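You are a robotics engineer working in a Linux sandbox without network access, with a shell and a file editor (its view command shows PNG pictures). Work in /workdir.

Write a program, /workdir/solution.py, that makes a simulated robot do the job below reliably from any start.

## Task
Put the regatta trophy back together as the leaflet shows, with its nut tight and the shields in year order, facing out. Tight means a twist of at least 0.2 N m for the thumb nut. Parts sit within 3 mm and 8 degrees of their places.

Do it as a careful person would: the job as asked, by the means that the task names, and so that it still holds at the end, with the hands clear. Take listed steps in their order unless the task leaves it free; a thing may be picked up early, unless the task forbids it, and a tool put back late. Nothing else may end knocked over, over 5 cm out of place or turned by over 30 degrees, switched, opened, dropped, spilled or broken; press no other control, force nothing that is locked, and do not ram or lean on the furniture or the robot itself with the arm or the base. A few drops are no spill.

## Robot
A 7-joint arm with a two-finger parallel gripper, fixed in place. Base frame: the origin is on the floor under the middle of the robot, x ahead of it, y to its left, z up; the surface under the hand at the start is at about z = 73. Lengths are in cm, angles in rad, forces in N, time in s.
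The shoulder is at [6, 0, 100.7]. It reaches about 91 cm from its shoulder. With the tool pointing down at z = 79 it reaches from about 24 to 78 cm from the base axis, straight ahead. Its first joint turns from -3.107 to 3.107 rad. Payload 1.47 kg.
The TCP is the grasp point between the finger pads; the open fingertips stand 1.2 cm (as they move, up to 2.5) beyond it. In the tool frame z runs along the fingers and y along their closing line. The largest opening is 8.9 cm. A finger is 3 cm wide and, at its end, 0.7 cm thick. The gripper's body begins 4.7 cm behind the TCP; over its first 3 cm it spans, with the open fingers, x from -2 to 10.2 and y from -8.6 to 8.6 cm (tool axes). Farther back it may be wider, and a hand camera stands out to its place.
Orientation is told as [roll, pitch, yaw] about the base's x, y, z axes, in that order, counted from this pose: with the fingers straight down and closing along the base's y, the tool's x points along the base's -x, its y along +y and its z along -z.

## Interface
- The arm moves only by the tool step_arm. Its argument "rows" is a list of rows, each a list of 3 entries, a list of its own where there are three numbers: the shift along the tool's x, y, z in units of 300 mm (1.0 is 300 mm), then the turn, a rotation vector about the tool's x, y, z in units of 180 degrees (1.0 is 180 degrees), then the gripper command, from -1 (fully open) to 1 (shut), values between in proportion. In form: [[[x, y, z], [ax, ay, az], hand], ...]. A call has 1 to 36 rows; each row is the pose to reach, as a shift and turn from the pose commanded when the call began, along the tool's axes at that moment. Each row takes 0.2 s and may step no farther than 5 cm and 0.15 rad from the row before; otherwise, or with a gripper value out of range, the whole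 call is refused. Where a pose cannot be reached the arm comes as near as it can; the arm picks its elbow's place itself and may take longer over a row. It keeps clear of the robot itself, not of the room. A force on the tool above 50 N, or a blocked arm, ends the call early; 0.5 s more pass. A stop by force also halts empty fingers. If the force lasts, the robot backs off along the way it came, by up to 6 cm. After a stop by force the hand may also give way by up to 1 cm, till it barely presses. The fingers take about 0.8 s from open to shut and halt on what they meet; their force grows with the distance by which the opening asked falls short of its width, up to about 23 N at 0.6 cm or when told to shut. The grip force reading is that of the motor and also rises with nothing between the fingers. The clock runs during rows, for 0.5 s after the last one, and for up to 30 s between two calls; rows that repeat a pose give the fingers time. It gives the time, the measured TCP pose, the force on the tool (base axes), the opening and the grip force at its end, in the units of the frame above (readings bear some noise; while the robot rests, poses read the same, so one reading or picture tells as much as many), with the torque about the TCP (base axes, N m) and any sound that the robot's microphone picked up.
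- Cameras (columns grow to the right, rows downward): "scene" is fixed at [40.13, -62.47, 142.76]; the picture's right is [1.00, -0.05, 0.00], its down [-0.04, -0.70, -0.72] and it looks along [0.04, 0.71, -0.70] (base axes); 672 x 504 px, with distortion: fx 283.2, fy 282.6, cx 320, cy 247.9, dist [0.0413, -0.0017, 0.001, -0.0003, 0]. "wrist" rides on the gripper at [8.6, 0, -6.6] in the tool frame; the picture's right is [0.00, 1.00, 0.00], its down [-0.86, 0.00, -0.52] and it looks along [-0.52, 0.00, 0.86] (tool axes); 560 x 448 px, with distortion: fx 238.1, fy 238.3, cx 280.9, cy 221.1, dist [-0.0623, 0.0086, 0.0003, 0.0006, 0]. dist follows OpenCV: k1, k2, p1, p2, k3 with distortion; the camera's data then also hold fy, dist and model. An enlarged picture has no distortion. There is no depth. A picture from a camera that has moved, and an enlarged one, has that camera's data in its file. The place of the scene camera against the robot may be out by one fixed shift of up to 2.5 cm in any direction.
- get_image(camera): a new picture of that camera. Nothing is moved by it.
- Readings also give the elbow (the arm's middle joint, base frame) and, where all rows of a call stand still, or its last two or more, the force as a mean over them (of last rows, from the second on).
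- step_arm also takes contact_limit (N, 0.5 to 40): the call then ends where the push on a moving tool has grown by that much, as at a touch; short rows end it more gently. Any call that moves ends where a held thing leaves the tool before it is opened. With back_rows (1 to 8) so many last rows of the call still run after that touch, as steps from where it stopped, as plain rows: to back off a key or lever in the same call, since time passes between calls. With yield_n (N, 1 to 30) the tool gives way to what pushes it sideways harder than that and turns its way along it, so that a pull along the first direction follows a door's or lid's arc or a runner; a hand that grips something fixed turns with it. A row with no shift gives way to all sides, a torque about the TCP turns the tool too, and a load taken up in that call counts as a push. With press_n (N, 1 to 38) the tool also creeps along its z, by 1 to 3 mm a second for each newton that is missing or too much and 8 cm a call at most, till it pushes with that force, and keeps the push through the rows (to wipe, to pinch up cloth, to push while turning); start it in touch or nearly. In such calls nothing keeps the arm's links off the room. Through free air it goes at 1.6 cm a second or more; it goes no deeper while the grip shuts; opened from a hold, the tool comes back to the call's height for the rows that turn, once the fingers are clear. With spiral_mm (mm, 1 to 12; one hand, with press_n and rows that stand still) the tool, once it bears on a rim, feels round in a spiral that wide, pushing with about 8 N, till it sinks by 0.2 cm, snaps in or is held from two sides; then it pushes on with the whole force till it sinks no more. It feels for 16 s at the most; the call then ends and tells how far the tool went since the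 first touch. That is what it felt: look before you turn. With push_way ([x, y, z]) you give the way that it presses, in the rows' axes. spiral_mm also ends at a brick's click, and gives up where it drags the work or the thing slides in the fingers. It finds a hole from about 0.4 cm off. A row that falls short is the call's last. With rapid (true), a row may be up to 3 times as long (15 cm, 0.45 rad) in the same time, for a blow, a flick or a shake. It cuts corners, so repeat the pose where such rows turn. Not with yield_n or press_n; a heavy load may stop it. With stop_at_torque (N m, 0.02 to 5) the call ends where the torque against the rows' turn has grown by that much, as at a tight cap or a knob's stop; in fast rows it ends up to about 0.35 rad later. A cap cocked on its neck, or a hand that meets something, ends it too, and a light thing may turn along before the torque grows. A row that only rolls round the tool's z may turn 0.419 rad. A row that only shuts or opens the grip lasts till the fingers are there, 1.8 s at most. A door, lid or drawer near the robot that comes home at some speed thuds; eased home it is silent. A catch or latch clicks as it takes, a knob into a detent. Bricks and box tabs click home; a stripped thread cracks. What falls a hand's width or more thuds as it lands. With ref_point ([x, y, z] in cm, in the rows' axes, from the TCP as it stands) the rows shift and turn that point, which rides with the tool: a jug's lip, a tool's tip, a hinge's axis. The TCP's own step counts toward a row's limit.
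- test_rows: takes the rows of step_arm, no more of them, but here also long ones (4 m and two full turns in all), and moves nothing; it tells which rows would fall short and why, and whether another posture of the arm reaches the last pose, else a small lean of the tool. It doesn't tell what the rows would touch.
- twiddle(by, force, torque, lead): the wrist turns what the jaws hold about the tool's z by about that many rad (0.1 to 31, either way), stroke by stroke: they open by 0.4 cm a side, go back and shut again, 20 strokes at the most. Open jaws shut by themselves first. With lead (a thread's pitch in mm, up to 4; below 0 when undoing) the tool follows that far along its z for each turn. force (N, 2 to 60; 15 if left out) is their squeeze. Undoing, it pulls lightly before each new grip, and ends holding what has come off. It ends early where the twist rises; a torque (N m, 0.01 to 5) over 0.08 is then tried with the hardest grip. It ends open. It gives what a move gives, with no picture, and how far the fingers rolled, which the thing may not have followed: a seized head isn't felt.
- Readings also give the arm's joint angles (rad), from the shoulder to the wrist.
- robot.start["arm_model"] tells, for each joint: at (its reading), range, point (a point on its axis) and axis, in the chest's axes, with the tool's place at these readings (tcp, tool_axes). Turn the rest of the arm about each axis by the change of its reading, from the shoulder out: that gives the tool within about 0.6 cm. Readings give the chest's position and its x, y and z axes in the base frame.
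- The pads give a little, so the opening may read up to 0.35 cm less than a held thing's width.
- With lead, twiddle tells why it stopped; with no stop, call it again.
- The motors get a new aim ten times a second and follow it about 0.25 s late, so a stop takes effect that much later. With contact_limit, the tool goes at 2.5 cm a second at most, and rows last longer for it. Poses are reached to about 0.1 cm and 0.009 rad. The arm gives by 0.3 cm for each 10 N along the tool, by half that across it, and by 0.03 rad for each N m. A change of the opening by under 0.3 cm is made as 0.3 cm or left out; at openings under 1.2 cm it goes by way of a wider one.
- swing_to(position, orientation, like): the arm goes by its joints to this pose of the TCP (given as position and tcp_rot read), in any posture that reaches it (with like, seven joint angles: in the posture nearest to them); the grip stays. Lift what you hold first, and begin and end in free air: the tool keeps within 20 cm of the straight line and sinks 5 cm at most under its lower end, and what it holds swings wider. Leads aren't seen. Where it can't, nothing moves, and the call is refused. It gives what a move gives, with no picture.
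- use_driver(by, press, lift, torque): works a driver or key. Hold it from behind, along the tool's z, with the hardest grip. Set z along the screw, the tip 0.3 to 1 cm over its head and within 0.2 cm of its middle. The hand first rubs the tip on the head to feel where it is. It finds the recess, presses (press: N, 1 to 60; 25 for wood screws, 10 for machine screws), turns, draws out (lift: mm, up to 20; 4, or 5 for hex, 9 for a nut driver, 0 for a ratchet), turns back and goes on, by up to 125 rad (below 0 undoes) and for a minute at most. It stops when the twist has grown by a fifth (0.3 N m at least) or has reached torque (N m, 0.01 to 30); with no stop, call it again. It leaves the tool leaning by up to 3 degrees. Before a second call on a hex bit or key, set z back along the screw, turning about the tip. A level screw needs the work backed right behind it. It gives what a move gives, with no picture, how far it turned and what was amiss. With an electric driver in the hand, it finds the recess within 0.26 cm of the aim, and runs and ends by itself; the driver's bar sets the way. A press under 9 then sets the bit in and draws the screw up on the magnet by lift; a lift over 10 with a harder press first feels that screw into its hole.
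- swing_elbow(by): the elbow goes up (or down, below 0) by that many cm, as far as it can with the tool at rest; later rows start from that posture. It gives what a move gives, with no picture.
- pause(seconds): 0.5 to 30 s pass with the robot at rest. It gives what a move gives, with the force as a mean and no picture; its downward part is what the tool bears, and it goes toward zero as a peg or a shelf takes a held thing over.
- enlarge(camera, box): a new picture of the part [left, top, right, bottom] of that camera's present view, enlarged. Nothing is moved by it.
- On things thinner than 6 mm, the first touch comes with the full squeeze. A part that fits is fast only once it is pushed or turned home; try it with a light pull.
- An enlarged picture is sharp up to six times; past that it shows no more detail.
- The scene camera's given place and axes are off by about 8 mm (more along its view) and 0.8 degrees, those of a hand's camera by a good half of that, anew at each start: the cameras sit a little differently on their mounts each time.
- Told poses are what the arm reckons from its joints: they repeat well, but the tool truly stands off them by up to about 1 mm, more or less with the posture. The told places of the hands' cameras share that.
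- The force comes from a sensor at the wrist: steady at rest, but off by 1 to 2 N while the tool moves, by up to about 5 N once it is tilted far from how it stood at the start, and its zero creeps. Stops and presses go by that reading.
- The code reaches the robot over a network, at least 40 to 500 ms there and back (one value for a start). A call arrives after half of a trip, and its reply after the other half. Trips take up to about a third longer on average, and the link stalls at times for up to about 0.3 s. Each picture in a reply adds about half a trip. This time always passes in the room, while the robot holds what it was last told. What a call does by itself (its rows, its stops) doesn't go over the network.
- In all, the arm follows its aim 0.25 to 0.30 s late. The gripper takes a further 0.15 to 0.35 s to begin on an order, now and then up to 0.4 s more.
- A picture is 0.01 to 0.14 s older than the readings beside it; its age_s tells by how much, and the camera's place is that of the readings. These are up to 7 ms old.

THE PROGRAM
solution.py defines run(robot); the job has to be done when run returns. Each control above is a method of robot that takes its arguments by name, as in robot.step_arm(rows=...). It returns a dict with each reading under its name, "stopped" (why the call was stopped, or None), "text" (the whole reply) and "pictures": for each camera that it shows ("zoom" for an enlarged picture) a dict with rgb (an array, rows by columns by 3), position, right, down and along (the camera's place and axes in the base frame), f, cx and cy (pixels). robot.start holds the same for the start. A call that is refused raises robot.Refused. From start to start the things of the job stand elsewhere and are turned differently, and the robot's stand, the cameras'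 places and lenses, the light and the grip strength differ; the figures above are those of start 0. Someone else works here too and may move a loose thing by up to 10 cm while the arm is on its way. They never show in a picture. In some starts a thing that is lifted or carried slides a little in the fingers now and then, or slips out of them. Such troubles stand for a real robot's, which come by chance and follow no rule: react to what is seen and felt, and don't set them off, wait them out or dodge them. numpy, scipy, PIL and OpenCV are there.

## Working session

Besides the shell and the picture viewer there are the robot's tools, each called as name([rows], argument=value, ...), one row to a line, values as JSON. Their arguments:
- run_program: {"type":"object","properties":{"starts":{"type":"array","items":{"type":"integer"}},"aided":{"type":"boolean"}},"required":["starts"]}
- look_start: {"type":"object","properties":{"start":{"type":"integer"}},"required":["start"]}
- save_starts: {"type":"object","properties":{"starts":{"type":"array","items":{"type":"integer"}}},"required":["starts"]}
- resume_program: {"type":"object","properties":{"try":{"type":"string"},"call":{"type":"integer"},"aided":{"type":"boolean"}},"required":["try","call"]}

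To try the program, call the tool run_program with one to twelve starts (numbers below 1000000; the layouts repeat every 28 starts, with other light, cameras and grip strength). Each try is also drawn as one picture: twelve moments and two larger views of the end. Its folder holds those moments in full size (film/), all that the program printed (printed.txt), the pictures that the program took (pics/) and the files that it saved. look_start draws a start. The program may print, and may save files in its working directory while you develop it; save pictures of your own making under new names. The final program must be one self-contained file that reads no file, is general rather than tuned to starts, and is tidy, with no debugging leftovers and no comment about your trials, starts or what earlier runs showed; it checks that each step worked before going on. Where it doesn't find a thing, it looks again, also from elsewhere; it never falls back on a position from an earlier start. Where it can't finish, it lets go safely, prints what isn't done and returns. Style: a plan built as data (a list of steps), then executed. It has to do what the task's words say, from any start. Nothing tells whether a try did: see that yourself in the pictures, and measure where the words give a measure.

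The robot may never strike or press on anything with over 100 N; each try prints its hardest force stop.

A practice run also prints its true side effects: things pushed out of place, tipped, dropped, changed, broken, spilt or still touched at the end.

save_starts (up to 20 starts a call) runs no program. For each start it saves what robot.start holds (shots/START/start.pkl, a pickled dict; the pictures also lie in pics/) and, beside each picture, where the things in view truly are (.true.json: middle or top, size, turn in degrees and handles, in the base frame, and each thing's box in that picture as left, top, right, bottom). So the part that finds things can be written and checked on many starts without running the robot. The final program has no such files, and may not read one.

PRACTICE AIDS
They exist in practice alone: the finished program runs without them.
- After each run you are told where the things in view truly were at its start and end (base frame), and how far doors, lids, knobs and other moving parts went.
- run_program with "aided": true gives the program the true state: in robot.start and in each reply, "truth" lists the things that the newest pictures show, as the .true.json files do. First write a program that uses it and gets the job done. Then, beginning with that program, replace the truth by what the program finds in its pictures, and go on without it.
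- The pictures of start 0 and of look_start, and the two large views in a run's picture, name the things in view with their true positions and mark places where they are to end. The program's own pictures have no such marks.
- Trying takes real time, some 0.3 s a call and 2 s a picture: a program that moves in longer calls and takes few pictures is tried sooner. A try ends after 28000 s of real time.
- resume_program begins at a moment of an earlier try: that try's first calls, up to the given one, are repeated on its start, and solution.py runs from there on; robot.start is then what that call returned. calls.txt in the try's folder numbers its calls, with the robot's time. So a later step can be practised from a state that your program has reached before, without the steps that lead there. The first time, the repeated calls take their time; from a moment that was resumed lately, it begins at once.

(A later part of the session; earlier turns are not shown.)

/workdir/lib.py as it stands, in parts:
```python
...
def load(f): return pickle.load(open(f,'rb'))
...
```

```bash
cd /workdir; cat src/h_job.py; echo ------; cat lib.py; echo -----; cat dev_log.py; echo ----; cat old/dev_run_014.py; echo ----; cat t3.py; echo ---; cat t4.py; cat build.sh
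```

```text
# ---------------------------------------------------------------- the job

Step = namedtuple("Step", "part base seat stroke action")  # stroke: the way from first touch to the seat

PLAN = [
    Step("blue shield", "plinth", upright(0.0, -4.5, 3.4), 1.2, "slot"),
    Step("white shield", "plinth", upright(-4.2, -4.5, 3.4), 1.2, "slot"),
    Step("red shield", "plinth", upright(-8.4, -4.5, 3.4), 1.2, "slot"),
    Step("yellow shield", "plinth", upright(4.2, -4.5, 3.4), 1.2, "slot"),
    Step("green shield", "plinth", upright(8.4, -4.5, 3.4), 1.2, "slot"),
    Step("round tier", "plinth", upright(0, 0.7, 3.4), 11.1, "thread"),
    Step("bell foot", "plinth", upright(0, 0.7, 5.2), 9.3, "thread"),
    Step("column", "plinth", upright(0, 0.7, 6.8), 7.7, "thread"),
    Step("sea disc", "plinth", upright(0, 0.7, 9.4), 5.1, "thread"),
    Step("hull", "plinth", upright(0, 0.7, 10.6), 3.9, "thread"),
    Step("thumb nut", "plinth", upright(0, 0.7, 13.2), 1.3, "screw"),
    Step("rudder", "hull", upright(7.6, 0, 2.6), 4.0, "slot"),
    Step("mainsail", "hull", upright(-2.9, 0, 2.6), 2.2, "slot"),
    Step("jib", "hull", upright(-6.0, 0, 2.6), 2.2, "slot"),
]
KINDS = {"plinth": PLINTH, "strip": STRIP, "block": BLOCK, "leaflet": LEAFLET, "round tier": TIER,
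         "bell foot": BELL, "column": COLUMN, "sea disc": DISC, "hull": HULL, "thumb nut": NUT,
         "rudder": RUDDER, "mainsail": MAINSAIL, "jib": JIB,
         **{f"{colour} shield": SHIELD for colour in ("red", "white", "blue", "yellow", "green")}}
HELD = (0.08, 0.04, 0.08, 0.01, 0.015, 0.015)
SLID = (0.2, 0.04, 0.2, 0.01, 0.06, 0.015)
PLAY = 1.6  # how much wider than a part the jaws open


def level(T, grip):
    """The pose turned upright about the point where it is gripped."""
    point = grip.tool[:3, 3]
    return upright(*apply(T, point), yaw_of(T)) @ pose(-point)


class Job:
    def __init__(self, robot):
        self.robot, self.arm = robot, Arm(robot)
        self.eye = Eye(self.arm)
        self.things = {name: Thing(name, kind) for name, kind in KINDS.items()}
        self.hold = Frame()

    def group(self, thing):
        """The things that stand together with this one."""
        return [other for other in self.arm.things if other.chain[-1] is thing.chain[-1]]

    def top(self, thing):
        return max(apply(other.pose, other.shape.vertices)[:, 2].max() for other in self.group(thing))

    def pick_rise(self, part, T, width):
        lowest = apply(T, fingers(round(width, 1)).vertices)[:, 2].min()
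        return max(self.top(part) + 2.0 - lowest, 6.0)

    def place_rise(self, part, base, goal):
        return self.top(base) + 1.5 - apply(goal, part.shape.vertices)[:, 2].min()

    def best_stance(self, part, where, tool, width, rise):
        spins = np.arange(16) * np.pi / 8 if part.kind.round else [0.0]
        stances = [self.arm.stance(where @ upright(yaw=spin) @ tool, width, rise) for spin in spins]
        return min(filter(None, stances), key=lambda stance: stance.cost, default=None)

    def choose_grip(self, part, base, goal):
        best, least = None, np.inf
        for grip in sorted(part.kind.grips, key=lambda grip: grip.cost):
            if grip.cost >= least:
                break
            width = grip.width + PLAY
            rise = self.pick_rise(part, part.pose @ grip.tool, width)
            pick = self.best_stance(part, level(part.pose, grip), grip.tool, width, rise)
            place = pick and self.best_stance(part, goal, grip.tool, width, self.place_rise(part, base, goal))
            if place and grip.cost + pick.cost + place.cost < least:
                best, least = (grip, pick, rise), grip.cost + pick.cost + place.cost
        if best is None:
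            raise Trouble(f"no grip on the {part.name} serves")
        return best

    def refit(self, view, thing, reaches=(0.6, 0.4, 0.25, 0.15, 0.08, 0.05, 0.05)):
        group = self.group(thing)
        slack = {other: STANDING if other.parent is None else SEATED for other in group}
        fit([(view, other) for other in group], slack, reaches)

    def refit_load(self, view):
        part, hold = self.arm.load, self.hold
        fit([(view, part)], {hold: HELD}, (0.2, 0.12, 0.08, 0.05, 0.05))
        best = view.support(part), hold.home, hold.local
        if best[0] < 0.7:
            home = hold.home
            down = -self.arm.hand.pose[2, :3]
            for slide in (0.0, 0.3, 0.6, 0.9):
                for turn in (-0.1, 0, 0.1):
                    hold.put(pose(slide * down, (0, turn, 0)) @ home, self.arm.hand)
                    fit([(view, part)], {hold: SLID}, (0.3, 0.2, 0.12, 0.08, 0.05, 0.05))
                    if view.support(part) > best[0] + 0.03:
                        best = view.support(part), hold.local, hold.local
            D = inverse(home) @ best[2]
            print("  SLIDE?", round(best[0], 2), D[:3, 3], np.degrees(turn_of(D)))
        _, hold.home, hold.local = best

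    def fetch(self, part, base, goal):
        arm = self.arm
        grip, pick, rise = self.choose_grip(part, base, goal)
        spin = inverse(level(part.pose, grip)) @ pick.tool @ inverse(grip.tool)
        arm.set_jaws(grip.width + PLAY)
        arm.travel(raised(pick.tool, rise), pick.angles)
        arm.move(raised(pick.tool, rise))
        view = self.eye.look(apply(part.pose, part.shape.vertices), 2.5)
        self.refit(view, part)
        log("pick", view, [part] + ([part.parent] if part.parent else []), cost=float(grip.cost))
        if view.support(part) < 0.5:
            raise Trouble("not seen")
        tool = level(part.pose, grip) @ spin @ grip.tool
        arm.move(raised(tool, rise))
        arm.move(raised(tool, 4.0))
        stopped = arm.move(tool, 0.5, contact_limit=6)
        if stopped:
            raise Trouble(stopped)
        arm.set_jaws(0.0)
        print("  width", arm.reading["width"], arm.reading["grip_force"], arm.reading["ft_force"])
        D = inverse(arm.hand.pose) @ part.pose @ spin @ grip.tool
        self.hold.put(pose((D[0, 3], 0, D[2, 3]), (0, turn_of(D)[1], 0)), arm.hand)
        part.put(inverse(grip.tool), self.hold)
        arm.load = part
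        stopped = arm.rise(4.5, 1.0) or arm.rise(rise - 4.5)
        if stopped:
            raise Trouble(stopped)
        view = self.eye.look(apply(part.pose, part.shape.vertices), 1.0)
        self.refit_load(view)
        log("held", view, [part], hold=self.hold)

    def install(self, step):
        arm, part, base = self.arm, self.things[step.part], self.things[step.base]
        self.fetch(part, base, base.pose @ step.seat)
        goal = base.pose @ step.seat
        rise = self.place_rise(part, base, goal)
        place = self.best_stance(part, goal, inverse(part.pose) @ arm.hand.pose, arm.width + PLAY, rise)
        if place is None:
            raise Trouble("no stance")
        seat = step.seat @ upright(yaw=yaw_of(inverse(goal) @ place.tool @ inverse(arm.hand.pose) @ part.pose))

        def tool(height, shift=(0, 0)):
            return raised(base.pose @ seat @ upright(*shift), height) @ inverse(part.pose) @ arm.hand.pose

        arm.travel(raised(place.tool, rise), place.angles)
        arm.move(tool(rise))
        view = self.eye.look(apply(base.pose, base.shape.vertices), 1.0)
        self.refit(view, base)
        log("base", view, [base])
        arm.move(tool(step.stroke + 0.8))
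        mouth = apply(raised(base.pose @ seat, step.stroke), part.shape.vertices)
        view = self.eye.look(np.vstack([mouth, apply(part.pose, part.shape.vertices)]), 2.5)
        self.refit(view, base, (0.15, 0.08, 0.05, 0.05))
        self.refit_load(view)
        log("near", view, [base, part], hold=self.hold)
        arm.move(tool(step.stroke + 0.3))

        def height():
            return float((inverse(base.pose @ seat) @ part.pose)[2, 3])

        def report(word, stopped):
            print(" ", word, round(height(), 2), (inverse(base.pose @ seat) @ part.pose)[:2, 3].round(2),
                  arm.reading["ft_force"], arm.reading["wrist_torque"], (stopped or "")[:60])

        if step.action == "screw":
            report("touch", arm.move(tool(0.0), 0.1, contact_limit=3))
            for _ in range(6):
                arm.note(self.robot.twiddle(by=2.5, torque=0.3, lead=1.0))
                report("twiddle", "")
                print(arm.reading["text"][:200].split("clock")[0], "|", arm.reading["text"].split("chest axes")[-1][50:], arm.reading["stopped"])
                truth(["thumb nut", "boat hull", "trophy plinth"])
                if arm.reading["stopped"] or _ == 0:
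                    break
        else:
            shift = (0, 0)
            arm.move(tool(step.stroke + 0.3, shift))
            stopped = arm.move(tool(step.stroke - 0.5, shift), 0.12, contact_limit=7)
            report("enter", stopped)
            for _ in range(3):
                if not stopped:
                    stopped = arm.move(tool(0.0, shift), 0.25, contact_limit=7)
                    report("down", stopped)
                if height() < 0.35:
                    break
                t0 = arm.reading["clock"]
                arm.note(self.robot.step_arm(rows=[[[0, 0, 0], [0, 0, 0], 1]] * 3, press_n=6, spiral_mm=3,
                                             push_way=list(-arm.hand.pose[2, :3])))
                report("spiral", "")
                print("   ", (arm.reading["stopped"] or "")[:50], round(arm.reading["clock"] - t0))
                stopped = None
                shift = tuple((inverse(base.pose @ seat) @ part.pose)[:2, 3])
        arm.set_jaws(arm.width + PLAY)
        arm.load = None
        part.put(seat, base)
        arm.rise(max(self.pick_rise(part, arm.hand.pose, arm.width), 5.0))
        view = self.eye.look(apply(part.pose, part.shape.vertices), 2.5)
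        self.refit(view, base)
        log("done", view, [base, part], hold=part)


------
import glob, pickle, os, time, json
for f in sorted(glob.glob('/workdir/src/[a-z]_*.py')): exec(compile(open(f).read(),f,'exec'))
from montage import montage
np.set_printoptions(precision=3,suppress=True,linewidth=170)
def load(f): return pickle.load(open(f,'rb'))
def tp(d):
    T=np.eye(4); T[:3,:3]=Rotation.from_euler('xyz',d['tcp_rot']).as_matrix(); T=T@DOWNWARD; T[:3,3]=d['position']; return T
def vw(f,mount,things=()):
    d=load(f); v=View(list(d['pictures'].values())[0],mount,[(fingers(round(d['width'],1)),tp(d))],things); v.rep=d; return v
def draw(v,things,scale=1.0,gamma=0.75):
    im=((v.rgb[...,::-1]/255.)**gamma*255).astype(np.uint8)
    im=cv2.resize(im,None,fx=scale,fy=scale,interpolation=cv2.INTER_CUBIC)
    for t in things:
        pts,w,px,n=v.outline(t)
        if not len(px): continue
        r=max(1.2,0.05/v.pixel_size(pts.mean(0)))
        off,cl=v.edges_near(px,n,r)
        for p,o,c in zip(px,off,cl):
            q=(p+0.5)*scale-0.5
            cv2.circle(im,(int(round(q[0]*16)),int(round(q[1]*16))),10,(0,255,0) if abs(o)<r and c>0.4 else (255,0,255),-1,cv2.LINE_AA,4)
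    return im
M24=np.array([-0.604,-0.105,1.165,-0.007,0.004,0.009])
class FakeRobot:
    class Refused(Exception): pass
    def __init__(s,start): s.start=load(f'/workdir/shots/{start}/start.pkl'); s.start.setdefault('stopped',None)
def restore(f,start=None):
    """job and view from a dev log pickle"""
    d=load(f); start=int(f.split('_start')[1].split('/')[0])%28 if start is None else start
    job=Job(FakeRobot(start)); job.arm.hand.put(d['hand']); job.arm.width=d['width']
    job.eye.mount.local=d['mount']; job.hold.put(d['hold'][0],job.arm.hand); job.hold.local=d['hold'][1]
    for n,(home,local,par) in d['things'].items():
        t=job.things[n]; t.put(home,None if par is None else job.hold if par=='hold' else job.things[par]); t.local=local
        if par=='hold': job.arm.load=t
    job.arm.things[:]=[job.things[n] for n in d['things']]
    v=View(d['pic'],job.eye.mount,[(fingers(d['width']),d['hand'])],job.arm.things); v.d=d
    return job,v

NAMES={'plinth':'trophy plinth','round tier':'round tier','bell foot':'bell foot','column':'column','sea disc':'sea disc','thumb nut':'thumb nut','hull':'boat hull'}
def truth_of(s):
    tr={}
    for f in glob.glob(f'/workdir/shots/{s%28}/pics/*.true.json'):
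        cur={}
        for t in json.load(open(f))['things']: cur.setdefault(t['name'],[]).append(t)
        for n,v in cur.items():
            if len(v)>=len(tr.get(n,[])): tr[n]=v
    for f in glob.glob(f'/workdir/runs/015_start*/truth.pkl'):
        if int(f.split('_start')[1].split('/')[0])%28==s%28:
            for n,v in load(f).items(): tr.setdefault(n,v)
    T=lambda n:upright(*tr[n][0]['centre'][:2],TABLE,np.radians(tr[n][0]['yaw']))
    out={k:T(n) for k,n in NAMES.items()}; out['hull']=out['hull']@upright(0.73)
    out['block']=T('rudder')@upright(-0.14,3.05); ys=tr['year shield']
    out['strip']=T('shield strip') if 'shield strip' in tr else upright(*np.mean([y['centre'][:2] for y in ys],0),TABLE,np.radians(ys[0]['yaw']))
    if 'leaflet' in tr: out['leaflet']=T('leaflet')
    elif os.path.exists(f'/workdir/runs/014_start{s%28}/true.pkl'): out['leaflet']=load(f'/workdir/runs/014_start{s%28}/true.pkl')['leaflet']
    return out,tr
def sweeps(s,mount,things=(),key='pic'):
    ds=[load(f'/workdir/runs/015_start{s}/sweep{k}.pkl') for k in range(7)]
    return [View(d[key],mount,[(fingers(d['width']),d['hand'])],things) for d in ds]
SW=[122,123,135,113,120,127,131,114,124,139,125]
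-----
# ---- development hooks
import pickle, time, traceback
DEV = {"n": 0, "truth": {}}
np.set_printoptions(precision=3, suppress=True, linewidth=170)
def draw(v, things, gamma=0.75):
    im = ((v.rgb[..., ::-1] / 255.) ** gamma * 255).astype(np.uint8).copy()
    for t in things:
        pts, w, px, n = v.outline(t)
        if not len(px): continue
        r = max(1.2, 0.05 / v.pixel_size(pts.mean(0)))
        off, cl = v.edges_near(px, n, r)
        for p, o, c in zip(px, off, cl):
            cv2.circle(im, (int(round(p[0] * 16)), int(round(p[1] * 16))), 10, (0, 255, 0) if abs(o) < r and c > 0.4 else (255, 0, 255), -1, cv2.LINE_AA, 4)
    return im
def log(word, view, things, hold=None, **more):
    DEV["n"] += 1
    name = f"{DEV['n']:03d}_{word}_{things[0].name.split()[0]}"
    im = draw(view, things); cv2.putText(im, name, (4, 14), 0, 0.5, (0, 255, 255), 1)
    cv2.imwrite(name + ".jpg", im)
    extra = ""
    if hold is not None:
        D = inverse(hold.home) @ hold.local; extra = f"{D[:3,3].round(2)} {np.degrees(turn_of(D)).round(1)}"
    t = things[-1] if word in ("near", "done") else things[0]
    c = apply(t.pose, t.shape.middle)
    offs = [np.array(x["centre"]) - c for x in DEV.get("last_truth") or [] if t.name.split()[-1] in x["name"]]
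    if offs: extra += f" true-off {min(offs, key=np.linalg.norm).round(1)}"
    print(" ", name, [round(view.support(t), 2) for t in things], extra, {k: round(v, 2) for k, v in more.items()} or "")
    job = DEV["job"]
    pickle.dump(dict(call=DEV["calls"], pic=DEV["pic"], mount=view.mount.local, hand=job.arm.hand.pose, width=job.arm.width,
                     truth=DEV.get("last_truth"), hold=(job.hold.home, job.hold.local),
                     things={t.name: (t.home, t.local, getattr(t.parent, "name", None if t.parent is None else "hold")) for t in job.arm.things}),
                open(name + ".pkl", "wb"))
def truth(names):
    for n in names:
        for t in DEV["truth"].get(n, []): print("   T", n, t["centre"], t["yaw"], t["tilt"])
class Spy:
    def __init__(s, r): s.r = r; s.start = r.start; s.Refused = r.Refused; DEV["calls"] = 0; s.take(r.start)
    def take(s, rep):
        cur = {}
        for t in rep.get("truth") or []: cur.setdefault(t["name"], []).append(t)
        for n, ts in cur.items():
            old = DEV["truth"].get(n)
            held = DEV.get("job") and DEV["job"].arm.load
            if old and n != "year shield" and np.linalg.norm(np.subtract(old[0]["centre"], ts[0]["centre"])) > 0.45 and not (held and held.name.split()[-1] in n or held and held.name in n):
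                print("   MOVED", n, old[0]["centre"], ts[0]["centre"], old[0]["yaw"], ts[0]["yaw"], ts[0]["tilt"], "call", DEV["calls"])
        if len(cur.get("year shield", [])) == 5: DEV["all_shields"] = cur["year shield"]
        DEV["truth"].update(cur); DEV["last_truth"] = rep.get("truth")
        if rep.get("pictures"): DEV["pic"] = list(rep["pictures"].values())[0]
    def __getattr__(s, name):
        def call(**kw):
            rep = getattr(s.r, name)(**kw); DEV["calls"] += 1; s.take(rep); return rep
        return call
def from_truth(job):
    def T(n, i=0):
        t = DEV["truth"][n][i]; return upright(t["centre"][0], t["centre"][1], TABLE, np.radians(t["yaw"]))
    th = job.things
    th["plinth"].put(T("trophy plinth")); th["hull"].put(T("boat hull") @ upright(0.73))
    for n in ("round tier", "bell foot", "column", "sea disc", "thumb nut"): th[n].put(T(n))
    ys = DEV["truth"]["year shield"]
    if "sail block" not in DEV["truth"]: DEV["truth"]["sail block"] = [dict(centre=list((T("rudder") @ upright(-0.14, 3.05))[:3, 3]), yaw=DEV["truth"]["rudder"][0]["yaw"])]
    th["strip"].put(T("shield strip") if "shield strip" in DEV["truth"] else upright(*np.mean([y["centre"][:2] for y in DEV["all_shields"]], 0), TABLE, np.radians(ys[0]["yaw"]))); th["block"].put(T("sail block"))
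    th["leaflet"].put(T([n for n in DEV["truth"] if "leaf" in n][0]))
    for i, c in enumerate(("white", "green", "yellow", "red", "blue")): th[c + " shield"].put(upright(5.6 * (i - 2), 0, 2), th["strip"])
    th["mainsail"].put(pose((-8.15, 2.9, 4.4), (0, 0.03, 0)), th["block"]); th["jib"].put(upright(7.95, 2.95, 4.4), th["block"])
    th["rudder"].put(upright(1.42, -3.05, 4.4), th["block"])
    job.arm.things[:] = th.values()
----
def run(robot):
    robot = Spy(robot); job = DEV["job"] = Job(robot); arm = job.arm
    arm.rise(max(0, 108 - arm.hand.pose[2, 3]))
    for k, az in enumerate(np.radians([115, 80, 45, 10, -25, -60])):
        T = tool_pose((6 + 50 * np.cos(az), 50 * np.sin(az), 113), az + 1.57, -0.25); arm.travel(T, arm.linkage.solve(T)); job.eye.look()
        pickle.dump(dict(pic=DEV["pic"], hand=arm.hand.pose, width=arm.width, truth=DEV["last_truth"]), open(f"sweep{k}.pkl", "wb"))
    from_truth(job)
    pickle.dump({n: t.pose for n, t in job.things.items()}, open("true.pkl", "wb"))
    job.eye.calibrate(job.things["plinth"])
    print("mount", job.eye.mount.local[:3, 3], turn_of(job.eye.mount.local))
    strip = job.things["strip"]
    for side in (1, -1):
        if job.eye.visit(apply(strip.pose, (0, 0, 3.5)), 26, yaw_of(strip.pose) + side * 1.57, (-0.2, 0, 0.2)):
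            view = job.eye.look(apply(strip.pose, strip.shape.vertices), 1.0); job.refit(view, strip); log("faces", view, job.group(strip))
    for step in PLAN:
        for attempt in range(3):
            print(step.part, "call", DEV["calls"], "t", arm.reading["clock"])
            try: job.install(step); break
            except Trouble as e:
                print("TROUBLE", e, arm.hand.pose[:3, 3], "call", DEV["calls"], "t", arm.reading["clock"], arm.reading["text"].split("chest axes")[-1][50:])
                part = job.things[step.part]; c = apply(part.pose, part.shape.middle); print("   was at", c)
                held = arm.load is not None
                arm.set_jaws(6); arm.load = None; part.put(part.pose) if held else None; arm.rise(5)
                robot.get_image(camera="scene"); job.eye.look()
                ts = [t for n in DEV["truth"] if step.part.split()[-1] in n for t in DEV["truth"][n]]
                t = min(ts, key=lambda t: np.hypot(*(t["centre"] - c)[:2])); print("   now", {k: t[k] for k in ("centre", "yaw", "tilt", "foot_top_z")})
                if not held:
                    root = part.chain[-1]; n = [n for n in DEV["truth"] if root.name.split()[-1] in n][0]; t = DEV["truth"][n][0]
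                    root.put(upright(*t["centre"][:2], TABLE, np.radians(t["yaw"])) @ upright(0.73 * (root.name == "hull"))); continue
                if not (part.kind.round or part.name == "hull") or t["tilt"] > 3 or t["foot_top_z"][0] > 73.1: arm.things.remove(part); break
                part.put(upright(*t["centre"][:2], TABLE, np.radians(t["yaw"])) @ upright(0.73 * (part.name == "hull")))
    arm.rise(5); print("\n" * 1 + " " * 3000)
----
from lib import *
class Sim(FakeRobot):
    def __init__(s,st): super().__init__(st); s.L=Linkage(s.start); s.q=np.array(s.start['joint angles']); s.n=0
    def rep(s,T):
        return dict(position=list(T[:3,3]),tcp_rot=list(Rotation.from_matrix((T@DOWNWARD)[:3,:3]).as_euler('xyz')),width=8.89,stopped=None,**{'joint angles':list(s.q)})
    def swing_to(s,position,orientation,like):
        s.q=np.array(like); T=s.L.forward(s.q)[0]; print('   swing',s.q.round(2),T[:3,3].round(1),'r',round(s.L.radius(T[:3,3])),'zz',T[2,2].round(2)); return s.rep(T)
    def step_arm(s,rows,**k): return s.rep(s.L.forward(s.q)[0])
for st in (7,11):
    job=Job(Sim(st)); tp_=load(f'runs/014_start{st}/true.pkl'); arm=job.arm
    for n,t in job.things.items(): t.put(tp_[n])
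    arm.things[:]=job.things.values()
    az=np.radians(-60); T=tool_pose((6+50*np.cos(az),50*np.sin(az),113),az+1.57,-0.25); q=arm.linkage.solve(T); job.robot.q=q; arm.note(job.robot.rep(T))
    pl=job.things['plinth']; heading=arm.linkage.bearing(pl.pose[:3,3])
    for turn, lean in ((0.9, 0), (1.6, 0.5), (2.4, -0.1), (3.14, 0.6), (3.9, -0.1), (4.7, 0.5), (5.4, 0)):
        print(st,turn,job.eye.visit(apply(pl.pose,(0,0,4)),27,heading+turn,(lean,0.2)))
    strip=job.things['strip']
    if st==7:
      for side in (1,-1): print('strip',job.eye.visit(apply(strip.pose,(0,0,3.5)),26,yaw_of(strip.pose)+side*1.57,(-0.2,0,0.2)))
print(arm.linkage.limits.T)
---
from lib import *
import sys
for s in SW[:int(sys.argv[1])]:
    tr,raw=truth_of(s); mount=Frame(); known=[]; th={n:Thing(n,k) for n,k in KINDS.items()}
    for i, c in enumerate(("white", "green", "yellow", "red", "blue")): th[c + " shield"].put(upright(5.6 * (i - 2), 0, 2), th["strip"])
    th["mainsail"].put(pose((-8.15, 2.9, 4.4), (0, 0.03, 0)), th["block"]); th["jib"].put(upright(7.95, 2.95, 4.4), th["block"]); th["rudder"].put(upright(1.42, -3.05, 4.4), th["block"])
    vs=sweeps(s,mount,known); print('\n',s,end='')
    for n in ('plinth','leaflet','block','strip','hull','round tier','sea disc','bell foot','column','thumb nut'):
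        t=th[n]; g=[o for o in th.values() if o.chain[-1] is t]; t0=time.time()
        if n in('plinth','leaflet'): c=scan(vs,g,upright(35,15,TABLE),(60,80),True,8)
        else: c=scan(vs,g,th['leaflet'].pose@upright(-5,-18),(58,32),not t.kind.round,8)
        t1=time.time(); known+=g; res=[]
        for T in c:
            for o in g: o.local=o.home
            t.put(T); ss=[v for v in vs if v.shows(t.corners,t).mean()>0.2]
            fit([(v,o) for v in ss for o in g],{t:(1,1,0.03,0.001,0.001,0.1)},(0.6,0.4,0.3,0.2))
            sup=np.mean([v.support(o) for v in ss for o in g if len(v.outline(o)[0])>6] or [0])
            d=gap_between(tr[n],t.pose) if n in tr else (-1,0); ok=d[0]<1.5 and (t.kind.round or d[1]<0.1 or n=='strip' and d[1]>3.04)
            res.append((sup,ok,t.pose))
        b=max(res,key=lambda r:r[0]); t.put(b[2])
        if n=='plinth':
            fit([(v,t) for v in vs],{t:(1,1,0.03,0.001,0.001,0.1),mount:MOUNTING},(0.6,0.4,0.3,0.2,0.2))
        col=''
        if t.kind.round:
            top=t.shape.vertices[:,2].max(); cs=[np.median(c,0) for c in (v.colours(t,circle(0.95,top+0.03,16)) for v in vs) if len(c)>8]
            c=np.log(np.array(cs)+5); col=str(np.median(np.c_[c[:,0]-c[:,1],c[:,2]-c[:,1],c[:,1]],0).round(2))
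        if n=='leaflet' and 'red lead' in raw: col=str(apply(inverse(t.pose),raw['red lead'][0]['centre']).round(1))+str((inverse(tr[n])@t.pose)[:2,3] if n in tr else '')
        o=[r[0] for r in res if not r[1]]; print(' ',n[:5],f"{res[0][0]:.2f}{'*' if res[0][1] else '!'}/{max(o):.2f}",'' if b[1] else 'BAD',col,end=';')
        if 0: print(' ',n[:7].ljust(7),' '.join(f"{r[0]:.2f}{'*' if r[1] else ' '}" for r in res),'OK ' if b[1] else 'BAD',f'{t1-t0:.1f}+{time.time()-t1:.1f}s')
#!/bin/bash
cd /workdir; cat src/[a-z]_*.py "$@" > solution.py; python -m py_compile solution.py && wc -l solution.py
```

View /workdir/start0/pics/000_scene.png

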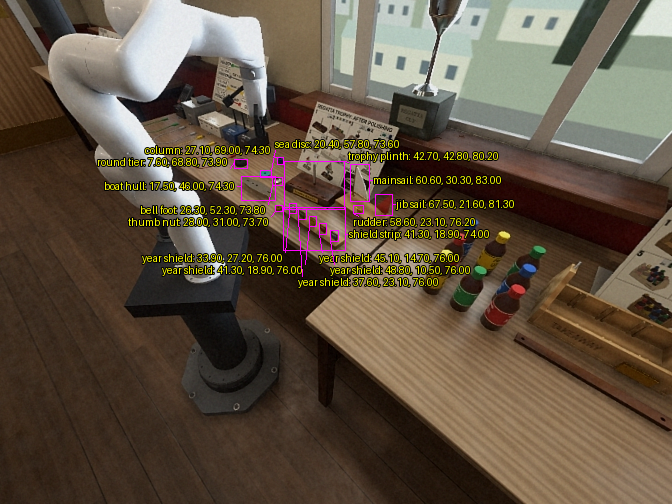

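```bash
cd /workdir; ls tmp | head -80; ls runs; ls runs/015_start122 | head -30; ls pics | head
```

```text
a.png
b.png
l122.png
l125.png
l127.png
lay.py
m.png
m0.npy
m2.png
m3.png
o10.png
o11.png
o122.png
o125.png
o127.png
o13.png
o14.png
o7.png
o9.png
s0.png
s1.png
s2.png
s3.png
s4.png
s5.png
spic0.png
spic1.png
spic2.png
spic3.png
sw.py
szoom0.png
szoom1.png
szoom2.png
szoom3.png
002_start1
004_start0
005_start0
006_start1
006_start10
006_start11
006_start17
006_start2
006_start23
006_start4
006_start8
007_start24
008_start24
009_start23
010_start0
011_start0
012_start0
012_start23
013_start1
013_start2
013_start23
013_start3
014_start1
014_start10
014_start11
014_start12
014_start13
014_start14
014_start4
014_start5
014_start6
014_start7
014_start8
014_start9
015_start113
015_start114
015_start120
015_start122
015_start123
015_start124
015_start125
015_start127
015_start131
015_start135
015_start139
calls.txt
film
film.png
pics
printed.txt
solution.py
sweep0.pkl
sweep1.pkl
sweep2.pkl
sweep3.pkl
sweep4.pkl
sweep5.pkl
sweep6.pkl
truth.pkl
```

View /workdir/tmp/l122.png

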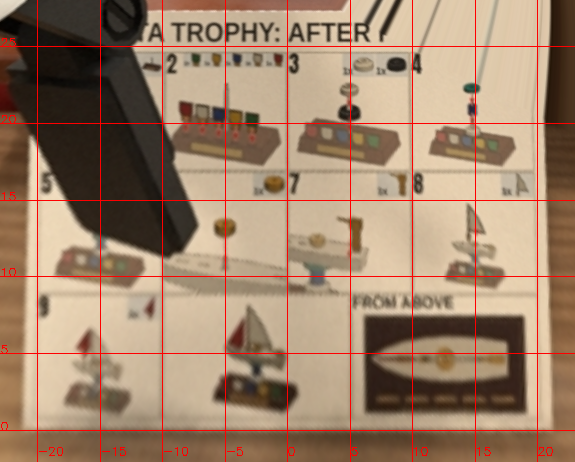

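```bash
cd /workdir; ls runs/002_start1/pics | head -40; ls runs/014_start9 | head -150 | tr '\n' ' '; cat runs/014_start9/printed.txt | head -120
```

```text
000_scene.json
000_scene.png
000_wrist.json
000_wrist.png
001_faces_strip.jpg 001_faces_strip.pkl 002_faces_strip.jpg 002_faces_strip.pkl 003_pick_blue.jpg 003_pick_blue.pkl 004_held_blue.jpg 004_held_blue.pkl 005_pick_white.jpg 005_pick_white.pkl 006_held_white.jpg 006_held_white.pkl 007_base_plinth.jpg 007_base_plinth.pkl 008_near_plinth.jpg 008_near_plinth.pkl 009_done_plinth.jpg 009_done_plinth.pkl 010_pick_red.jpg 010_pick_red.pkl 011_held_red.jpg 011_held_red.pkl 012_pick_yellow.jpg 012_pick_yellow.pkl 013_held_yellow.jpg 013_held_yellow.pkl 014_base_plinth.jpg 014_base_plinth.pkl 015_near_plinth.jpg 015_near_plinth.pkl 016_done_plinth.jpg 016_done_plinth.pkl 017_pick_green.jpg 017_pick_green.pkl 018_pick_round.jpg 018_pick_round.pkl 019_held_round.jpg 019_held_round.pkl 020_base_plinth.jpg 020_base_plinth.pkl 021_near_plinth.jpg 021_near_plinth.pkl 022_done_plinth.jpg 022_done_plinth.pkl 023_pick_bell.jpg 023_pick_bell.pkl 024_held_bell.jpg 024_held_bell.pkl 025_pick_bell.jpg 025_pick_bell.pkl 026_held_bell.jpg 026_held_bell.pkl 027_base_plinth.jpg 027_base_plinth.pkl 028_near_plinth.jpg 028_near_plinth.pkl 029_done_plinth.jpg 029_done_plinth.pkl 030_pick_column.jpg 030_pick_column.pkl 031_held_column.jpg 031_held_column.pkl 032_base_plinth.jpg 032_base_plinth.pkl 033_near_plinth.jpg 033_near_plinth.pkl 034_done_plinth.jpg 034_done_plinth.pkl 035_pick_sea.jpg 035_pick_sea.pkl 036_held_sea.jpg 036_held_sea.pkl 037_base_plinth.jpg 037_base_plinth.pkl 038_near_plinth.jpg 038_near_plinth.pkl 039_done_plinth.jpg 039_done_plinth.pkl 040_pick_hull.jpg 040_pick_hull.pkl 041_held_hull.jpg 041_held_hull.pkl 042_base_plinth.jpg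 042_base_plinth.pkl 043_near_plinth.jpg 043_near_plinth.pkl 044_done_plinth.jpg 044_done_plinth.pkl 045_pick_thumb.jpg 045_pick_thumb.pkl 046_held_thumb.jpg 046_held_thumb.pkl 047_base_plinth.jpg 047_base_plinth.pkl 048_near_plinth.jpg 048_near_plinth.pkl 049_done_plinth.jpg 049_done_plinth.pkl 050_pick_rudder.jpg 050_pick_rudder.pkl 051_held_rudder.jpg 051_held_rudder.pkl 052_base_hull.jpg 052_base_hull.pkl 053_near_hull.jpg 053_near_hull.pkl 054_done_hull.jpg 054_done_hull.pkl 055_pick_mainsail.jpg 055_pick_mainsail.pkl 056_held_mainsail.jpg 056_held_mainsail.pkl 057_base_hull.jpg 057_base_hull.pkl 058_near_hull.jpg 058_near_hull.pkl 059_done_hull.jpg 059_done_hull.pkl 060_pick_jib.jpg 060_pick_jib.pkl 061_held_jib.jpg 061_held_jib.pkl 062_base_hull.jpg 062_base_hull.pkl 063_near_hull.jpg 063_near_hull.pkl 064_done_hull.jpg 064_done_hull.pkl calls.txt film film.png pics printed.txt solution.py sweep0.pkl sweep1.pkl sweep2.pkl sweep3.pkl sweep4.pkl sweep5.pkl true.pkl mount [-0.247 -0.261  0.136] [-0.005 -0.001  0.001]
  001_faces_strip [0.84, 0.8, 0.8, 0.83, 0.86, 0.81]  true-off [-0. -0. -0.] 
  002_faces_strip [0.73, 0.84, 0.79, 0.88, 0.85, 0.82]  true-off [0. 0. 0.] 
blue shield call 48 t 79.9
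  003_pick_blue [0.97, 0.91]  true-off [ 0.1 -0.1  0. ] {'cost': 0.61}
  width 0.39 25.2 [-0.7, -0.3, 0.8]
  004_held_blue [0.91] [0.   0.08 0.  ] [-0.   0.3 -1. ] true-off [0.1 0.  0.1] 
TROUBLE no stance [40.07 12.42 84.78] call 60 t 100.6 0]]
   was at [40.38 12.09 81.95]
   now {'centre': [40.6, 12.1, 76.0], 'yaw': -37.0, 'tilt': 0, 'foot_top_z': [73.8, 78.2]}
white shield call 64 t 104.9
  005_pick_white [0.94, 0.9]  true-off [0.  0.1 0. ] {'cost': 0.0}
  width 0.39 25.9 [-0.2, -0.1, -0.4]
  006_held_white [0.87] [-0.04  0.01 -0.05] [ 0.4 -0.4 -0.9] true-off [-0.1 -0.  -0.1] 
  007_base_plinth [0.85]  true-off [-0.  -0.  -0.1] 
  008_near_plinth [0.84, 0.82] [-0.03 -0.01 -0.08] [-0.1  0.2 -0.3] true-off [-0.   0.  -0.1] 
  enter 0.75 [-0.04  0.  ] [0.0, -0.1, -0.9] [0.0, -0.06, 0.0] 
  down 0.04 [-0.01  0.02] [-0.2, -0.3, 0.3] [0.05, -0.09, 0.01] 
  009_done_plinth [0.82, 0.71] [ 0.02  0.01 -0.  ] [ 1.  -1.6 -0.8] true-off [ 0.1  0.1 -0.1] 
red shield call 91 t 146.4
  010_pick_red [0.91, 0.89]  true-off [ 0.  0. -0.] {'cost': 0.0}
  width 0.39 25.7 [-0.2, 0.2, -0.5]
  011_held_red [0.9] [-0.03  0.02 -0.01] [ 0.5 -0.7 -1.1] true-off [-0.1  0.1 -0. ] 
TROUBLE the held thing left the tool; the commanded pose is now the measured one [33.55 32.77 91.48] call 105 t 168.1 0]]
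heard: thud
stopped: the held thing left the tool; the commanded pose is now the measured one
   was at [33.584 32.734 89.016]
   now {'centre': [34.1, 31.0, 73.2], 'yaw': -115.0, 'tilt': 90, 'foot_top_z': [73.0, 73.4]}
yellow shield call 109 t 171.7
  012_pick_yellow [0.94, 0.89]  true-off [ 0.1 -0.1  0. ] {'cost': 0.0}
  width 0.39 25.6 [-0.3, 0.1, -0.5]
  013_held_yellow [0.89] [ 0.03  0.09 -0.09] [ 0.5 -0.5 -1.2] true-off [ 0.2 -0.1 -0.1] 
  014_base_plinth [0.84]  true-off [ 0.  -0.1 -0.1] 
  015_near_plinth [0.85, 0.83] [0.02 0.12 0.02] [ 0.7 -0.  -0.4] true-off [ 0.  -0.1 -0.3] 
  enter 0.73 [0.07 0.02] [1.7, -2.2, 0.5] [-0.05, -0.12, 0.0] 
  down 0.36 [ 0.09 -0.02] [0.1, -0.7, -0.2] [-0.06, -0.11, 0.0] stopped in row 4: the force on the tool changed by as much a
  spiral 0.34 [ 0.14 -0.04] [-0.2, -0.1, -0.3] [0.01, -0.05, 0.0] 
    stopped in row 3: it sank and bears again, or is h 7
  down 0.33 [ 0.15 -0.  ] [-0.7, 0.3, -0.1] [-0.04, -0.05, 0.01] stopped in row 3: the force on the tool changed by as much a
  016_done_plinth [0.88, 0.93] [ 0.04 -0.04 -0.01] [-0.5 -0.2  0.5] true-off [ 0.1 -0.  -0. ] 
green shield call 136 t 220.2
  017_pick_green [0.91, 0.87]  true-off [ 0.   0.1 -0. ] {'cost': 0.0}
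  width 0.39 25.4 [-0.6, -0.1, -0.4]
TROUBLE stopped in row 6: the held thing left the tool; the commanded pose is now the measured one [26.91 21.72 83.01] call 147 t 239.9 0]]
stopped in row 6: the held thing left the tool; the commanded pose is now the measured one
   was at [26.855 21.773 80.523]
   now {'centre': [26.9, 21.8, 76.0], 'yaw': -35.0, 'tilt': 0, 'foot_top_z': [73.8, 78.2]}
round tier call 151 t 243.6
  018_pick_round [0.89]  true-off [ 0.1 -0.  -0.1] {'cost': 0.79}
  width 5.36 27.3 [-0.2, 0.3, -0.3]
  019_held_round [0.87] [ 0.   -0.07  0.  ] [-0.3  0.7 -1.1] true-off [ 0.1 -0.1 -0.2] 
  020_base_plinth [0.83]  true-off [ 0.1 -0.1 -0.1] 
  021_near_plinth [0.85, 0.89] [ 0.05 -0.07 -0.06] [0.3 0.  0.2] true-off [ 0.  -0.  -0.2] 
  enter 10.63 [-0.01  0.01] [-0.6, 0.4, -0.7] [-0.05, -0.07, -0.05] 
  down 0.4 [-0.01 -0.02] [-0.2, 0.4, -1.0] [-0.03, -0.02, -0.01] stopped in row 8: the force on the tool changed by as much a
  spiral 0.23 [-0.05 -0.08] [2.1, -0.2, 3.6] [0.02, -0.17, -0.02] 
     17
  down 0.23 [-0.03 -0.08] [2.9, 0.0, 6.3] [-0.12, 0.11, -0.1] 
  022_done_plinth [0.88, 0.94] [-0.03 -0.04  0.02] [ 0.5 -0.5  0.3] true-off [ 0.1 -0.  -0.1] 
bell foot call 180 t 312.8
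  023_pick_bell [0.93]  true-off [ 0.  -0.  -0.1] {'cost': 0.79}
   MOVED bell foot [18.3, 32.8, 73.8] [19.0, 38.7, 73.8] -82.0 -83.0 0 call 188
   MOVED bell foot [19.0, 38.7, 73.8] [19.4, 42.1, 73.8] -83.0 -80.0 0 call 189
  width 0.0 22.4 [-0.3, 0.5, -0.4]
  SLIDE? 0.25 [ 0.066 -0.016 -0.028] [0.207 0.189 0.313]
  024_held_bell [0.25] [ 0.07 -0.02 -0.03] [0.2 0.2 0.3] true-off [ 1.2  9.3 -6.2] 
TROUBLE no stance [18.56 32.33 82.05] call 193 t 335.7 0]]
   was at [18.235 32.845 80.028]
   now {'centre': [19.4, 42.1, 73.8], 'yaw': -80.0, 'tilt': 0, 'foot_top_z': [73.0, 74.6]}
bell foot call 197 t 340.2
  025_pick_bell [0.94]  true-off [ 0.1 -0.  -0.2] {'cost': 0.79}
  width 4.6 27.8 [-1.5, 0.0, 1.0]
  026_held_bell [0.98] [ 0.05 -0.    0.  ] [-0.  -0.1 -0.1] true-off [ 0.1 -0.  -0.2] 
  027_base_plinth [0.78]  true-off [ 0.1 -0.1 -0.1] 
  028_near_plinth [0.8, 0.95] [ 0.08 -0.06 -0.01] [ 0.1 -0.  -0.2] true-off [ 0.  -0.1 -0.2] 
  enter 8.84 [0.   0.03] [-1.8, -0.3, 0.1] [-0.02, -0.1, -0.04] 
  down 0.24 [-0.04 -0.01] [-1.6, -1.3, 4.5] [-0.13, -0.06, -0.03] 
  029_done_plinth [0.8, 0.92] [ 0.01 -0.05  0.04] [ 0.2 -0.3  0. ] true-off [ 0.   0.  -0.1] 
column call 223 t 390.5
  030_pick_column [0.89]  true-off [ 0.  -0.  -0.1] {'cost': 0.26}
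  width 2.39 28.1 [-1.2, 0.1, -0.4]
  031_held_column [0.88] [ 0.08 -0.07 -0.05] [ 0.1 -0.1  0.1] true-off [ 0.1  0.  -0.1] 
  032_base_plinth [0.71]  true-off [ 0.1 -0.  -0.1] 
  033_near_plinth [0.75, 0.89] [ 0.01 -0.08 -0.05] [-0.   0.  -0.1] true-off [ 0.1 -0.1 -0.1] 
  enter 7.28 [0.   0.03] [-1.2, -0.4, -0.3] [0.06, -0.18, -0.02] 
  down 0.06 [-0.01 -0.06] [-1.0, 0.2, 2.1] [-0.03, -0.2, -0.03] 
  034_done_plinth [0.91, 0.91] [-0.11 -0.08  0.01] [-0.5  2.6  0. ] true-off [ 0.  -0.1 -0.1] 
sea disc call 249 t 434.0
  035_pick_sea [0.94]  true-off [ 0.1  0.  -0.1] {'cost': 0.26}
  width 4.99 27.8 [-0.3, 0.2, -0.4]
  036_held_sea [0.93] [ 0.04 -0.06 -0.06] [ 0.1 -0.3  0.1] true-off [ 0.1  0.1 -0.1] 
  037_base_plinth [0.68]  true-off [ 0.1 -0.  -0. ] 
  038_near_plinth [0.78, 0.95] [-0.03 -0.09 -0.03] [ 0.3 -0.2  0.1] true-off [ 0.1 -0.1 -0.1] 
  enter 4.61 [0.   0.08] [-1.0, 0.2, -0.6] [-0.02, -0.16, -0.04] 
  down 0.12 [-0.    0.03] [-1.5, -0.1, 2.2] [-0.01, -0.14, -0.04] 
  039_done_plinth [0.84, 0.84] [ 0.03 -0.03  0.01] [ 0.3 -3.9 -0.2] true-off [ 0.1 -0.  -0.1] 
hull call 276 t 479.5
  040_pick_hull [0.94]  true-off [ 0.1 -0.  -0.1] {'cost': 0.0}
  width 5.51 27.6 [-0.9, 0.2, -0.7]
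  041_held_hull [0.92] [-0.06 -0.04 -0.05] [ 0.3 -0.1  0.2] true-off [ 0.1 -0.  -0.1] 
  042_base_plinth [0.82]  true-off [ 0.1 -0.  -0.1] 
  043_near_plinth [0.85, 0.9] [-0.07 -0.09 -0.05] [0.3 0.  0. ] true-off [ 0.1 -0.1 -0.1] 
  enter 3.43 [-0.05  0.05] [-0.9, 0.2, -4.2] [-0.04, -0.13, -0.01] 
  down 2.45 [-0.03 -0.  ] [-0.6, -0.2, -3.9] [-0.08, -0.07, -0.01] stopped in row 7: the force on the tool changed by as much a
  spiral 0.07 [ 0.07 -0.08] [-1.8, 1.1, -1.5] [-0.03, -0.14, -0.01] 
    stopped in row 3: it sank and bears again, or is h 9
  down 0.08 [ 0.09 -0.07] [-1.5, 0.3, -3.0] [-0.04, -0.13, -0.01] 
  044_done_plinth [0.82, 0.95] [0.04 0.01 0.02] [ 0.2 -0.1 -0.1] true-off [ 0.1 -0.1 -0.1] 
thumb nut call 304 t 526.7
  045_pick_thumb [0.95]  true-off [ 0.   0.  -0.1] {'cost': 0.0}
  width 2.68 27.9 [-0.5, 0.5, -0.3]
  046_held_thumb [0.97] [ 0.03 -0.06 -0.06] [ 0.5 -0.4 -0. ] true-off [ 0.  -0.  -0.1] 
  047_base_plinth [0.69]  true-off [ 0.1  0.1 -0.1] 
  048_near_plinth [0.89, 0.95] [-0.04 -0.07 -0.05] [ 0.4 -0.6 -0. ] true-off [ 0.1  0.  -0.2] 
  touch 0.75 [-0.05  0.  ] [-0.5, 1.0, -0.9] [-0.06, -0.09, -0.01] stopped in row 10: the force on the tool changed by as much 
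  twiddle 0.7 [-0.24  0.1 ] [-0.9, 0.6, -0.5] [-0.1, -0.13, -0.02] 
 | 0]]
fingers rolled: 2.496
strokes: 2 None
   T thumb nut [30.6, 46.1, 87.4] 147.0 0
```

```bash
cd /workdir; grep -h "SLIDE" -A1 runs/01[2-4]*/printed.txt | head -40; grep -h "MOVED" runs/01[2-4]*/printed.txt | head -30; python - <<'E'
import pickle
d=pickle.load(open('runs/014_start9/001_faces_strip.pkl','rb')); print(d['pic']['rgb'].shape, d['pic'].keys())
E
grep -h -B1 -A6 "twiddle" runs/013_start*/printed.txt | head -60
```

```text
  SLIDE? 0.83 [-0.061  0.077 -0.087] [-0.336  0.28  -0.085]
  034_near_plinth [0.75, 0.83] [0. 0. 0.] [0. 0. 0.] 
--
  SLIDE? 0.94 [-0.093  0.139  0.125] [-0.598 -4.122 -2.695]
  004_held_blue [0.94] [0. 0. 0.] [0. 0. 0.] true-off [ 0.3 -0.1  0.2] 
--
  SLIDE? 0.76 [ 0.164  0.086 -0.045] [ 0.137 -4.416  1.927]
  055_held_mainsail [0.76] [0. 0. 0.] [0. 0. 0.] true-off [ 0.2 -0.3  0. ] 
--
  SLIDE? 0.84 [-0.052 -0.104  0.159] [ 0.501  6.828 -0.851]
  057_near_hull [0.22, 0.84] [0. 0. 0.] [0. 0. 0.] true-off [ 0.  -0.2  0. ] 
--
  SLIDE? 0.25 [ 0.066 -0.016 -0.028] [0.207 0.189 0.313]
  024_held_bell [0.25] [ 0.07 -0.02 -0.03] [0.2 0.2 0.3] true-off [ 1.2  9.3 -6.2] 
   MOVED sail block [np.float64(60.579949880661985), np.float64(-55.03713683581143), np.float64(73.0)] [60.5, -55.0, 75.2] -64.0 -64.0 0 call 355
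   MOVED trophy plinth [42.1, 42.4, 80.2] [38.1, 36.8, 80.2] -37.0 -37.0 0 call 20
   MOVED trophy plinth [38.1, 36.8, 80.2] [37.5, 36.0, 80.2] -37.0 -37.0 0 call 21
   MOVED bell foot [18.3, 32.8, 73.8] [19.0, 38.7, 73.8] -82.0 -83.0 0 call 188
   MOVED bell foot [19.0, 38.7, 73.8] [19.4, 42.1, 73.8] -83.0 -80.0 0 call 189
(445, 560, 3) dict_keys(['position', 'right', 'down', 'along', 'f', 'cx', 'cy', 'age_s', 'rgb'])
  touch 0.68 [-0.01 -0.05] [-0.3, -1.0, 0.2] [0.08, -0.01, 0.0] stopped in row 11: the force on the tool changed by as much 
  twiddle 0.41 [-0.09  0.19] [0.0, -0.7, 0.3] [0.09, -0.01, 0.0] 
 | 0]]
fingers rolled: 18.5
strokes: 7 None
   T thumb nut [31.2, 50.2, 87.2] -97.0 0
   T boat hull [30.7, 50.9, 84.9] -52.0 0
   T trophy plinth [30.6, 49.8, 80.2] -52.0 0
  twiddle 0.13 [-0.16  0.13] [0.0, -0.6, 0.6] [0.08, -0.01, 0.0] 
 | 0]]
fingers rolled: 15.533
strokes: 6 None
   T thumb nut [31.2, 50.2, 86.9] 94.0 0
   T boat hull [30.7, 50.9, 84.9] -52.0 0
   T trophy plinth [30.6, 49.8, 80.2] -52.0 0
  twiddle 0.05 [-0.05 -0.04] [-0.4, -0.8, -0.6] [0.12, -0.06, 0.0] 
 | 0]]
fingers rolled: 4.259
strokes: 4
stopped: the twist at the wrist rose to the torque asked for the twist at the wrist rose to the torque asked for
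   T thumb nut [31.2, 50.2, 86.9] -144.0 0
   T boat hull [30.7, 50.9, 84.9] -52.0 0
--
  touch 0.72 [-0.03 -0.01] [-0.3, -0.5, 0.3] [0.03, -0.01, -0.01] stopped in row 11: the force on the tool changed by as much 
  twiddle 0.37 [-0.2 -0.1] [-0.2, -0.2, -0.2] [0.04, -0.02, 0.0] 
 | 0]]
fingers rolled: 17.453
strokes: 7 None
   T thumb nut [52.6, 13.1, 87.2] 173.0 0
   T boat hull [51.8, 13.1, 84.9] 2.0 0
   T trophy plinth [52.6, 12.4, 80.2] 3.0 0
  twiddle 0.06 [-0.15 -0.09] [0.0, -0.3, -0.2] [0.05, 0.0, 0.0] 
 | 0]]
fingers rolled: 15.533
strokes: 6 None
   T thumb nut [52.6, 13.1, 87.0] 5.0 0
   T boat hull [51.8, 13.1, 84.9] 2.0 0
   T trophy plinth [52.6, 12.4, 80.2] 3.0 0
  twiddle -0.02 [-0.13  0.02] [-0.2, -0.4, -0.1] [0.06, -0.03, 0.0] 
 | 0]]
fingers rolled: 5.48
strokes: 4
stopped: the twist at the wrist rose to the torque asked for the twist at the wrist rose to the torque asked for
   T thumb nut [52.6, 13.1, 86.9] 63.0 0
   T boat hull [51.8, 13.1, 84.9] 2.0 0
--
  touch 0.71 [-0.04  0.03] [-0.1, 0.1, -0.1] [0.06, -0.05, 0.02] stopped in row 11: the force on the tool changed by as much 
  twiddle 0.49 [-0.06  0.04] [-0.3, -0.1, -0.1] [0.03, -0.04, 0.01] 
 | 0]]
fingers rolled: 18.85
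strokes: 7 None
   T thumb nut [44.2, 39.2, 87.2] -50.0 0
   T boat hull [43.7, 39.9, 84.9] -49.0 0
   T trophy plinth [43.7, 38.8, 80.2] -49.0 0
  twiddle 0.18 [-0.08  0.03] [-0.5, -0.2, 0.1] [0.04, -0.06, 0.0] 
 | 0]]
fingers rolled: 15.533
strokes: 6 None
   T thumb nut [44.2, 39.2, 86.9] 140.0 0
   T boat hull [43.7, 39.9, 84.9] -49.0 0
```

```bash
cd /workdir; grep -H "near_hull \[0.22" runs/*/printed.txt; python - <<'E'
import glob,re,collections
D=collections.defaultdict(list)
for f in glob.glob('runs/014*/printed.txt'):
    for l in open(f):
        m=re.match(r'\s+\d+_(\w+?)_(\w+) \[([^\]]*)\]',l)
        if m:
            for i,v in enumerate(m[3].split(',')): D[m[1],m[2],i].append((float(v),f[9:16]))
for k in sorted(D): 
    v=sorted(D[k]); print(k,len(v),[x[0] for x in v[:4]],v[0][1])
E
```

```text
runs/014_start10/printed.txt:  057_near_hull [0.22, 0.84] [0. 0. 0.] [0. 0. 0.] true-off [ 0.  -0.2  0. ] 
('base', 'hull', 0) 7 [0.31, 0.43, 0.44, 0.62] start10
('base', 'plinth', 0) 27 [0.59, 0.67, 0.68, 0.69] start10
('done', 'hull', 0) 7 [0.34, 0.61, 0.65, 0.7] start10
('done', 'hull', 1) 7 [0.63, 0.64, 0.7, 0.71] start14
('done', 'plinth', 0) 27 [0.0, 0.59, 0.71, 0.79] start14
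('done', 'plinth', 1) 27 [0.19, 0.28, 0.37, 0.42] start10
('faces', 'strip', 0) 6 [0.73, 0.75, 0.84, 0.85] start9/
('faces', 'strip', 1) 6 [0.8, 0.81, 0.84, 0.85] start9/
('faces', 'strip', 2) 6 [0.71, 0.79, 0.8, 0.8] start14
('faces', 'strip', 3) 6 [0.83, 0.83, 0.83, 0.85] start10
('faces', 'strip', 4) 6 [0.84, 0.85, 0.86, 0.86] start10
('faces', 'strip', 5) 6 [0.81, 0.82, 0.83, 0.86] start9/
('held', 'bell', 0) 4 [0.25, 0.95, 0.95, 0.98] start9/
('held', 'blue', 0) 3 [0.91, 0.93, 0.94] start9/
('held', 'column', 0) 2 [0.86, 0.88] start14
('held', 'green', 0) 1 [0.73] start10
('held', 'hull', 0) 3 [0.84, 0.87, 0.92] start14
('held', 'jib', 0) 2 [0.89, 0.96] start9/
('held', 'mainsail', 0) 3 [0.76, 0.81, 0.88] start10
('held', 'red', 0) 3 [0.73, 0.89, 0.9] start10
('held', 'round', 0) 3 [0.82, 0.87, 0.91] start10
('held', 'rudder', 0) 2 [0.84, 0.94] start9/
('held', 'sea', 0) 3 [0.93, 0.93, 0.94] start10
('held', 'thumb', 0) 3 [0.95, 0.95, 0.97] start10
('held', 'white', 0) 3 [0.77, 0.87, 0.88] start10
('held', 'yellow', 0) 3 [0.72, 0.89, 0.89] start10
('near', 'hull', 0) 7 [0.22, 0.27, 0.55, 0.61] start10
('near', 'hull', 1) 7 [0.79, 0.8, 0.84, 0.85] start14
('near', 'plinth', 0) 27 [0.69, 0.7, 0.75, 0.76] start14
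('near', 'plinth', 1) 27 [0.77, 0.81, 0.82, 0.82] start14
('pick', 'bell', 0) 5 [0.92, 0.93, 0.93, 0.94] start14
('pick', 'blue', 0) 3 [0.92, 0.96, 0.97] start10
('pick', 'blue', 1) 3 [0.87, 0.91, 0.94] start14
('pick', 'column', 0) 3 [0.89, 0.91, 0.95] start9/
('pick', 'green', 0) 3 [0.89, 0.91, 0.96] start10
('pick', 'green', 1) 3 [0.83, 0.87, 0.88] start10
('pick', 'hull', 0) 3 [0.94, 0.95, 0.95] start9/
('pick', 'jib', 0) 2 [0.92, 0.92] start14
('pick', 'jib', 1) 2 [0.89, 0.95] start9/
('pick', 'mainsail', 0) 3 [0.74, 0.78, 0.89] start10
('pick', 'mainsail', 1) 3 [0.8, 0.87, 0.92] start10
('pick', 'red', 0) 3 [0.86, 0.91, 0.93] start10
('pick', 'red', 1) 3 [0.85, 0.89, 0.9] start10
('pick', 'round', 0) 3 [0.83, 0.88, 0.89] start14
('pick', 'rudder', 0) 2 [0.9, 0.91] start9/
('pick', 'rudder', 1) 2 [0.85, 0.88] start14
('pick', 'sea', 0) 3 [0.94, 0.95, 0.95] start9/
('pick', 'thumb', 0) 3 [0.92, 0.94, 0.95] start14
('pick', 'white', 0) 3 [0.92, 0.94, 0.94] start10
('pick', 'white', 1) 3 [0.83, 0.9, 0.9] start10
('pick', 'yellow', 0) 3 [0.92, 0.93, 0.94] start10
('pick', 'yellow', 1) 3 [0.85, 0.89, 0.9] start10
```

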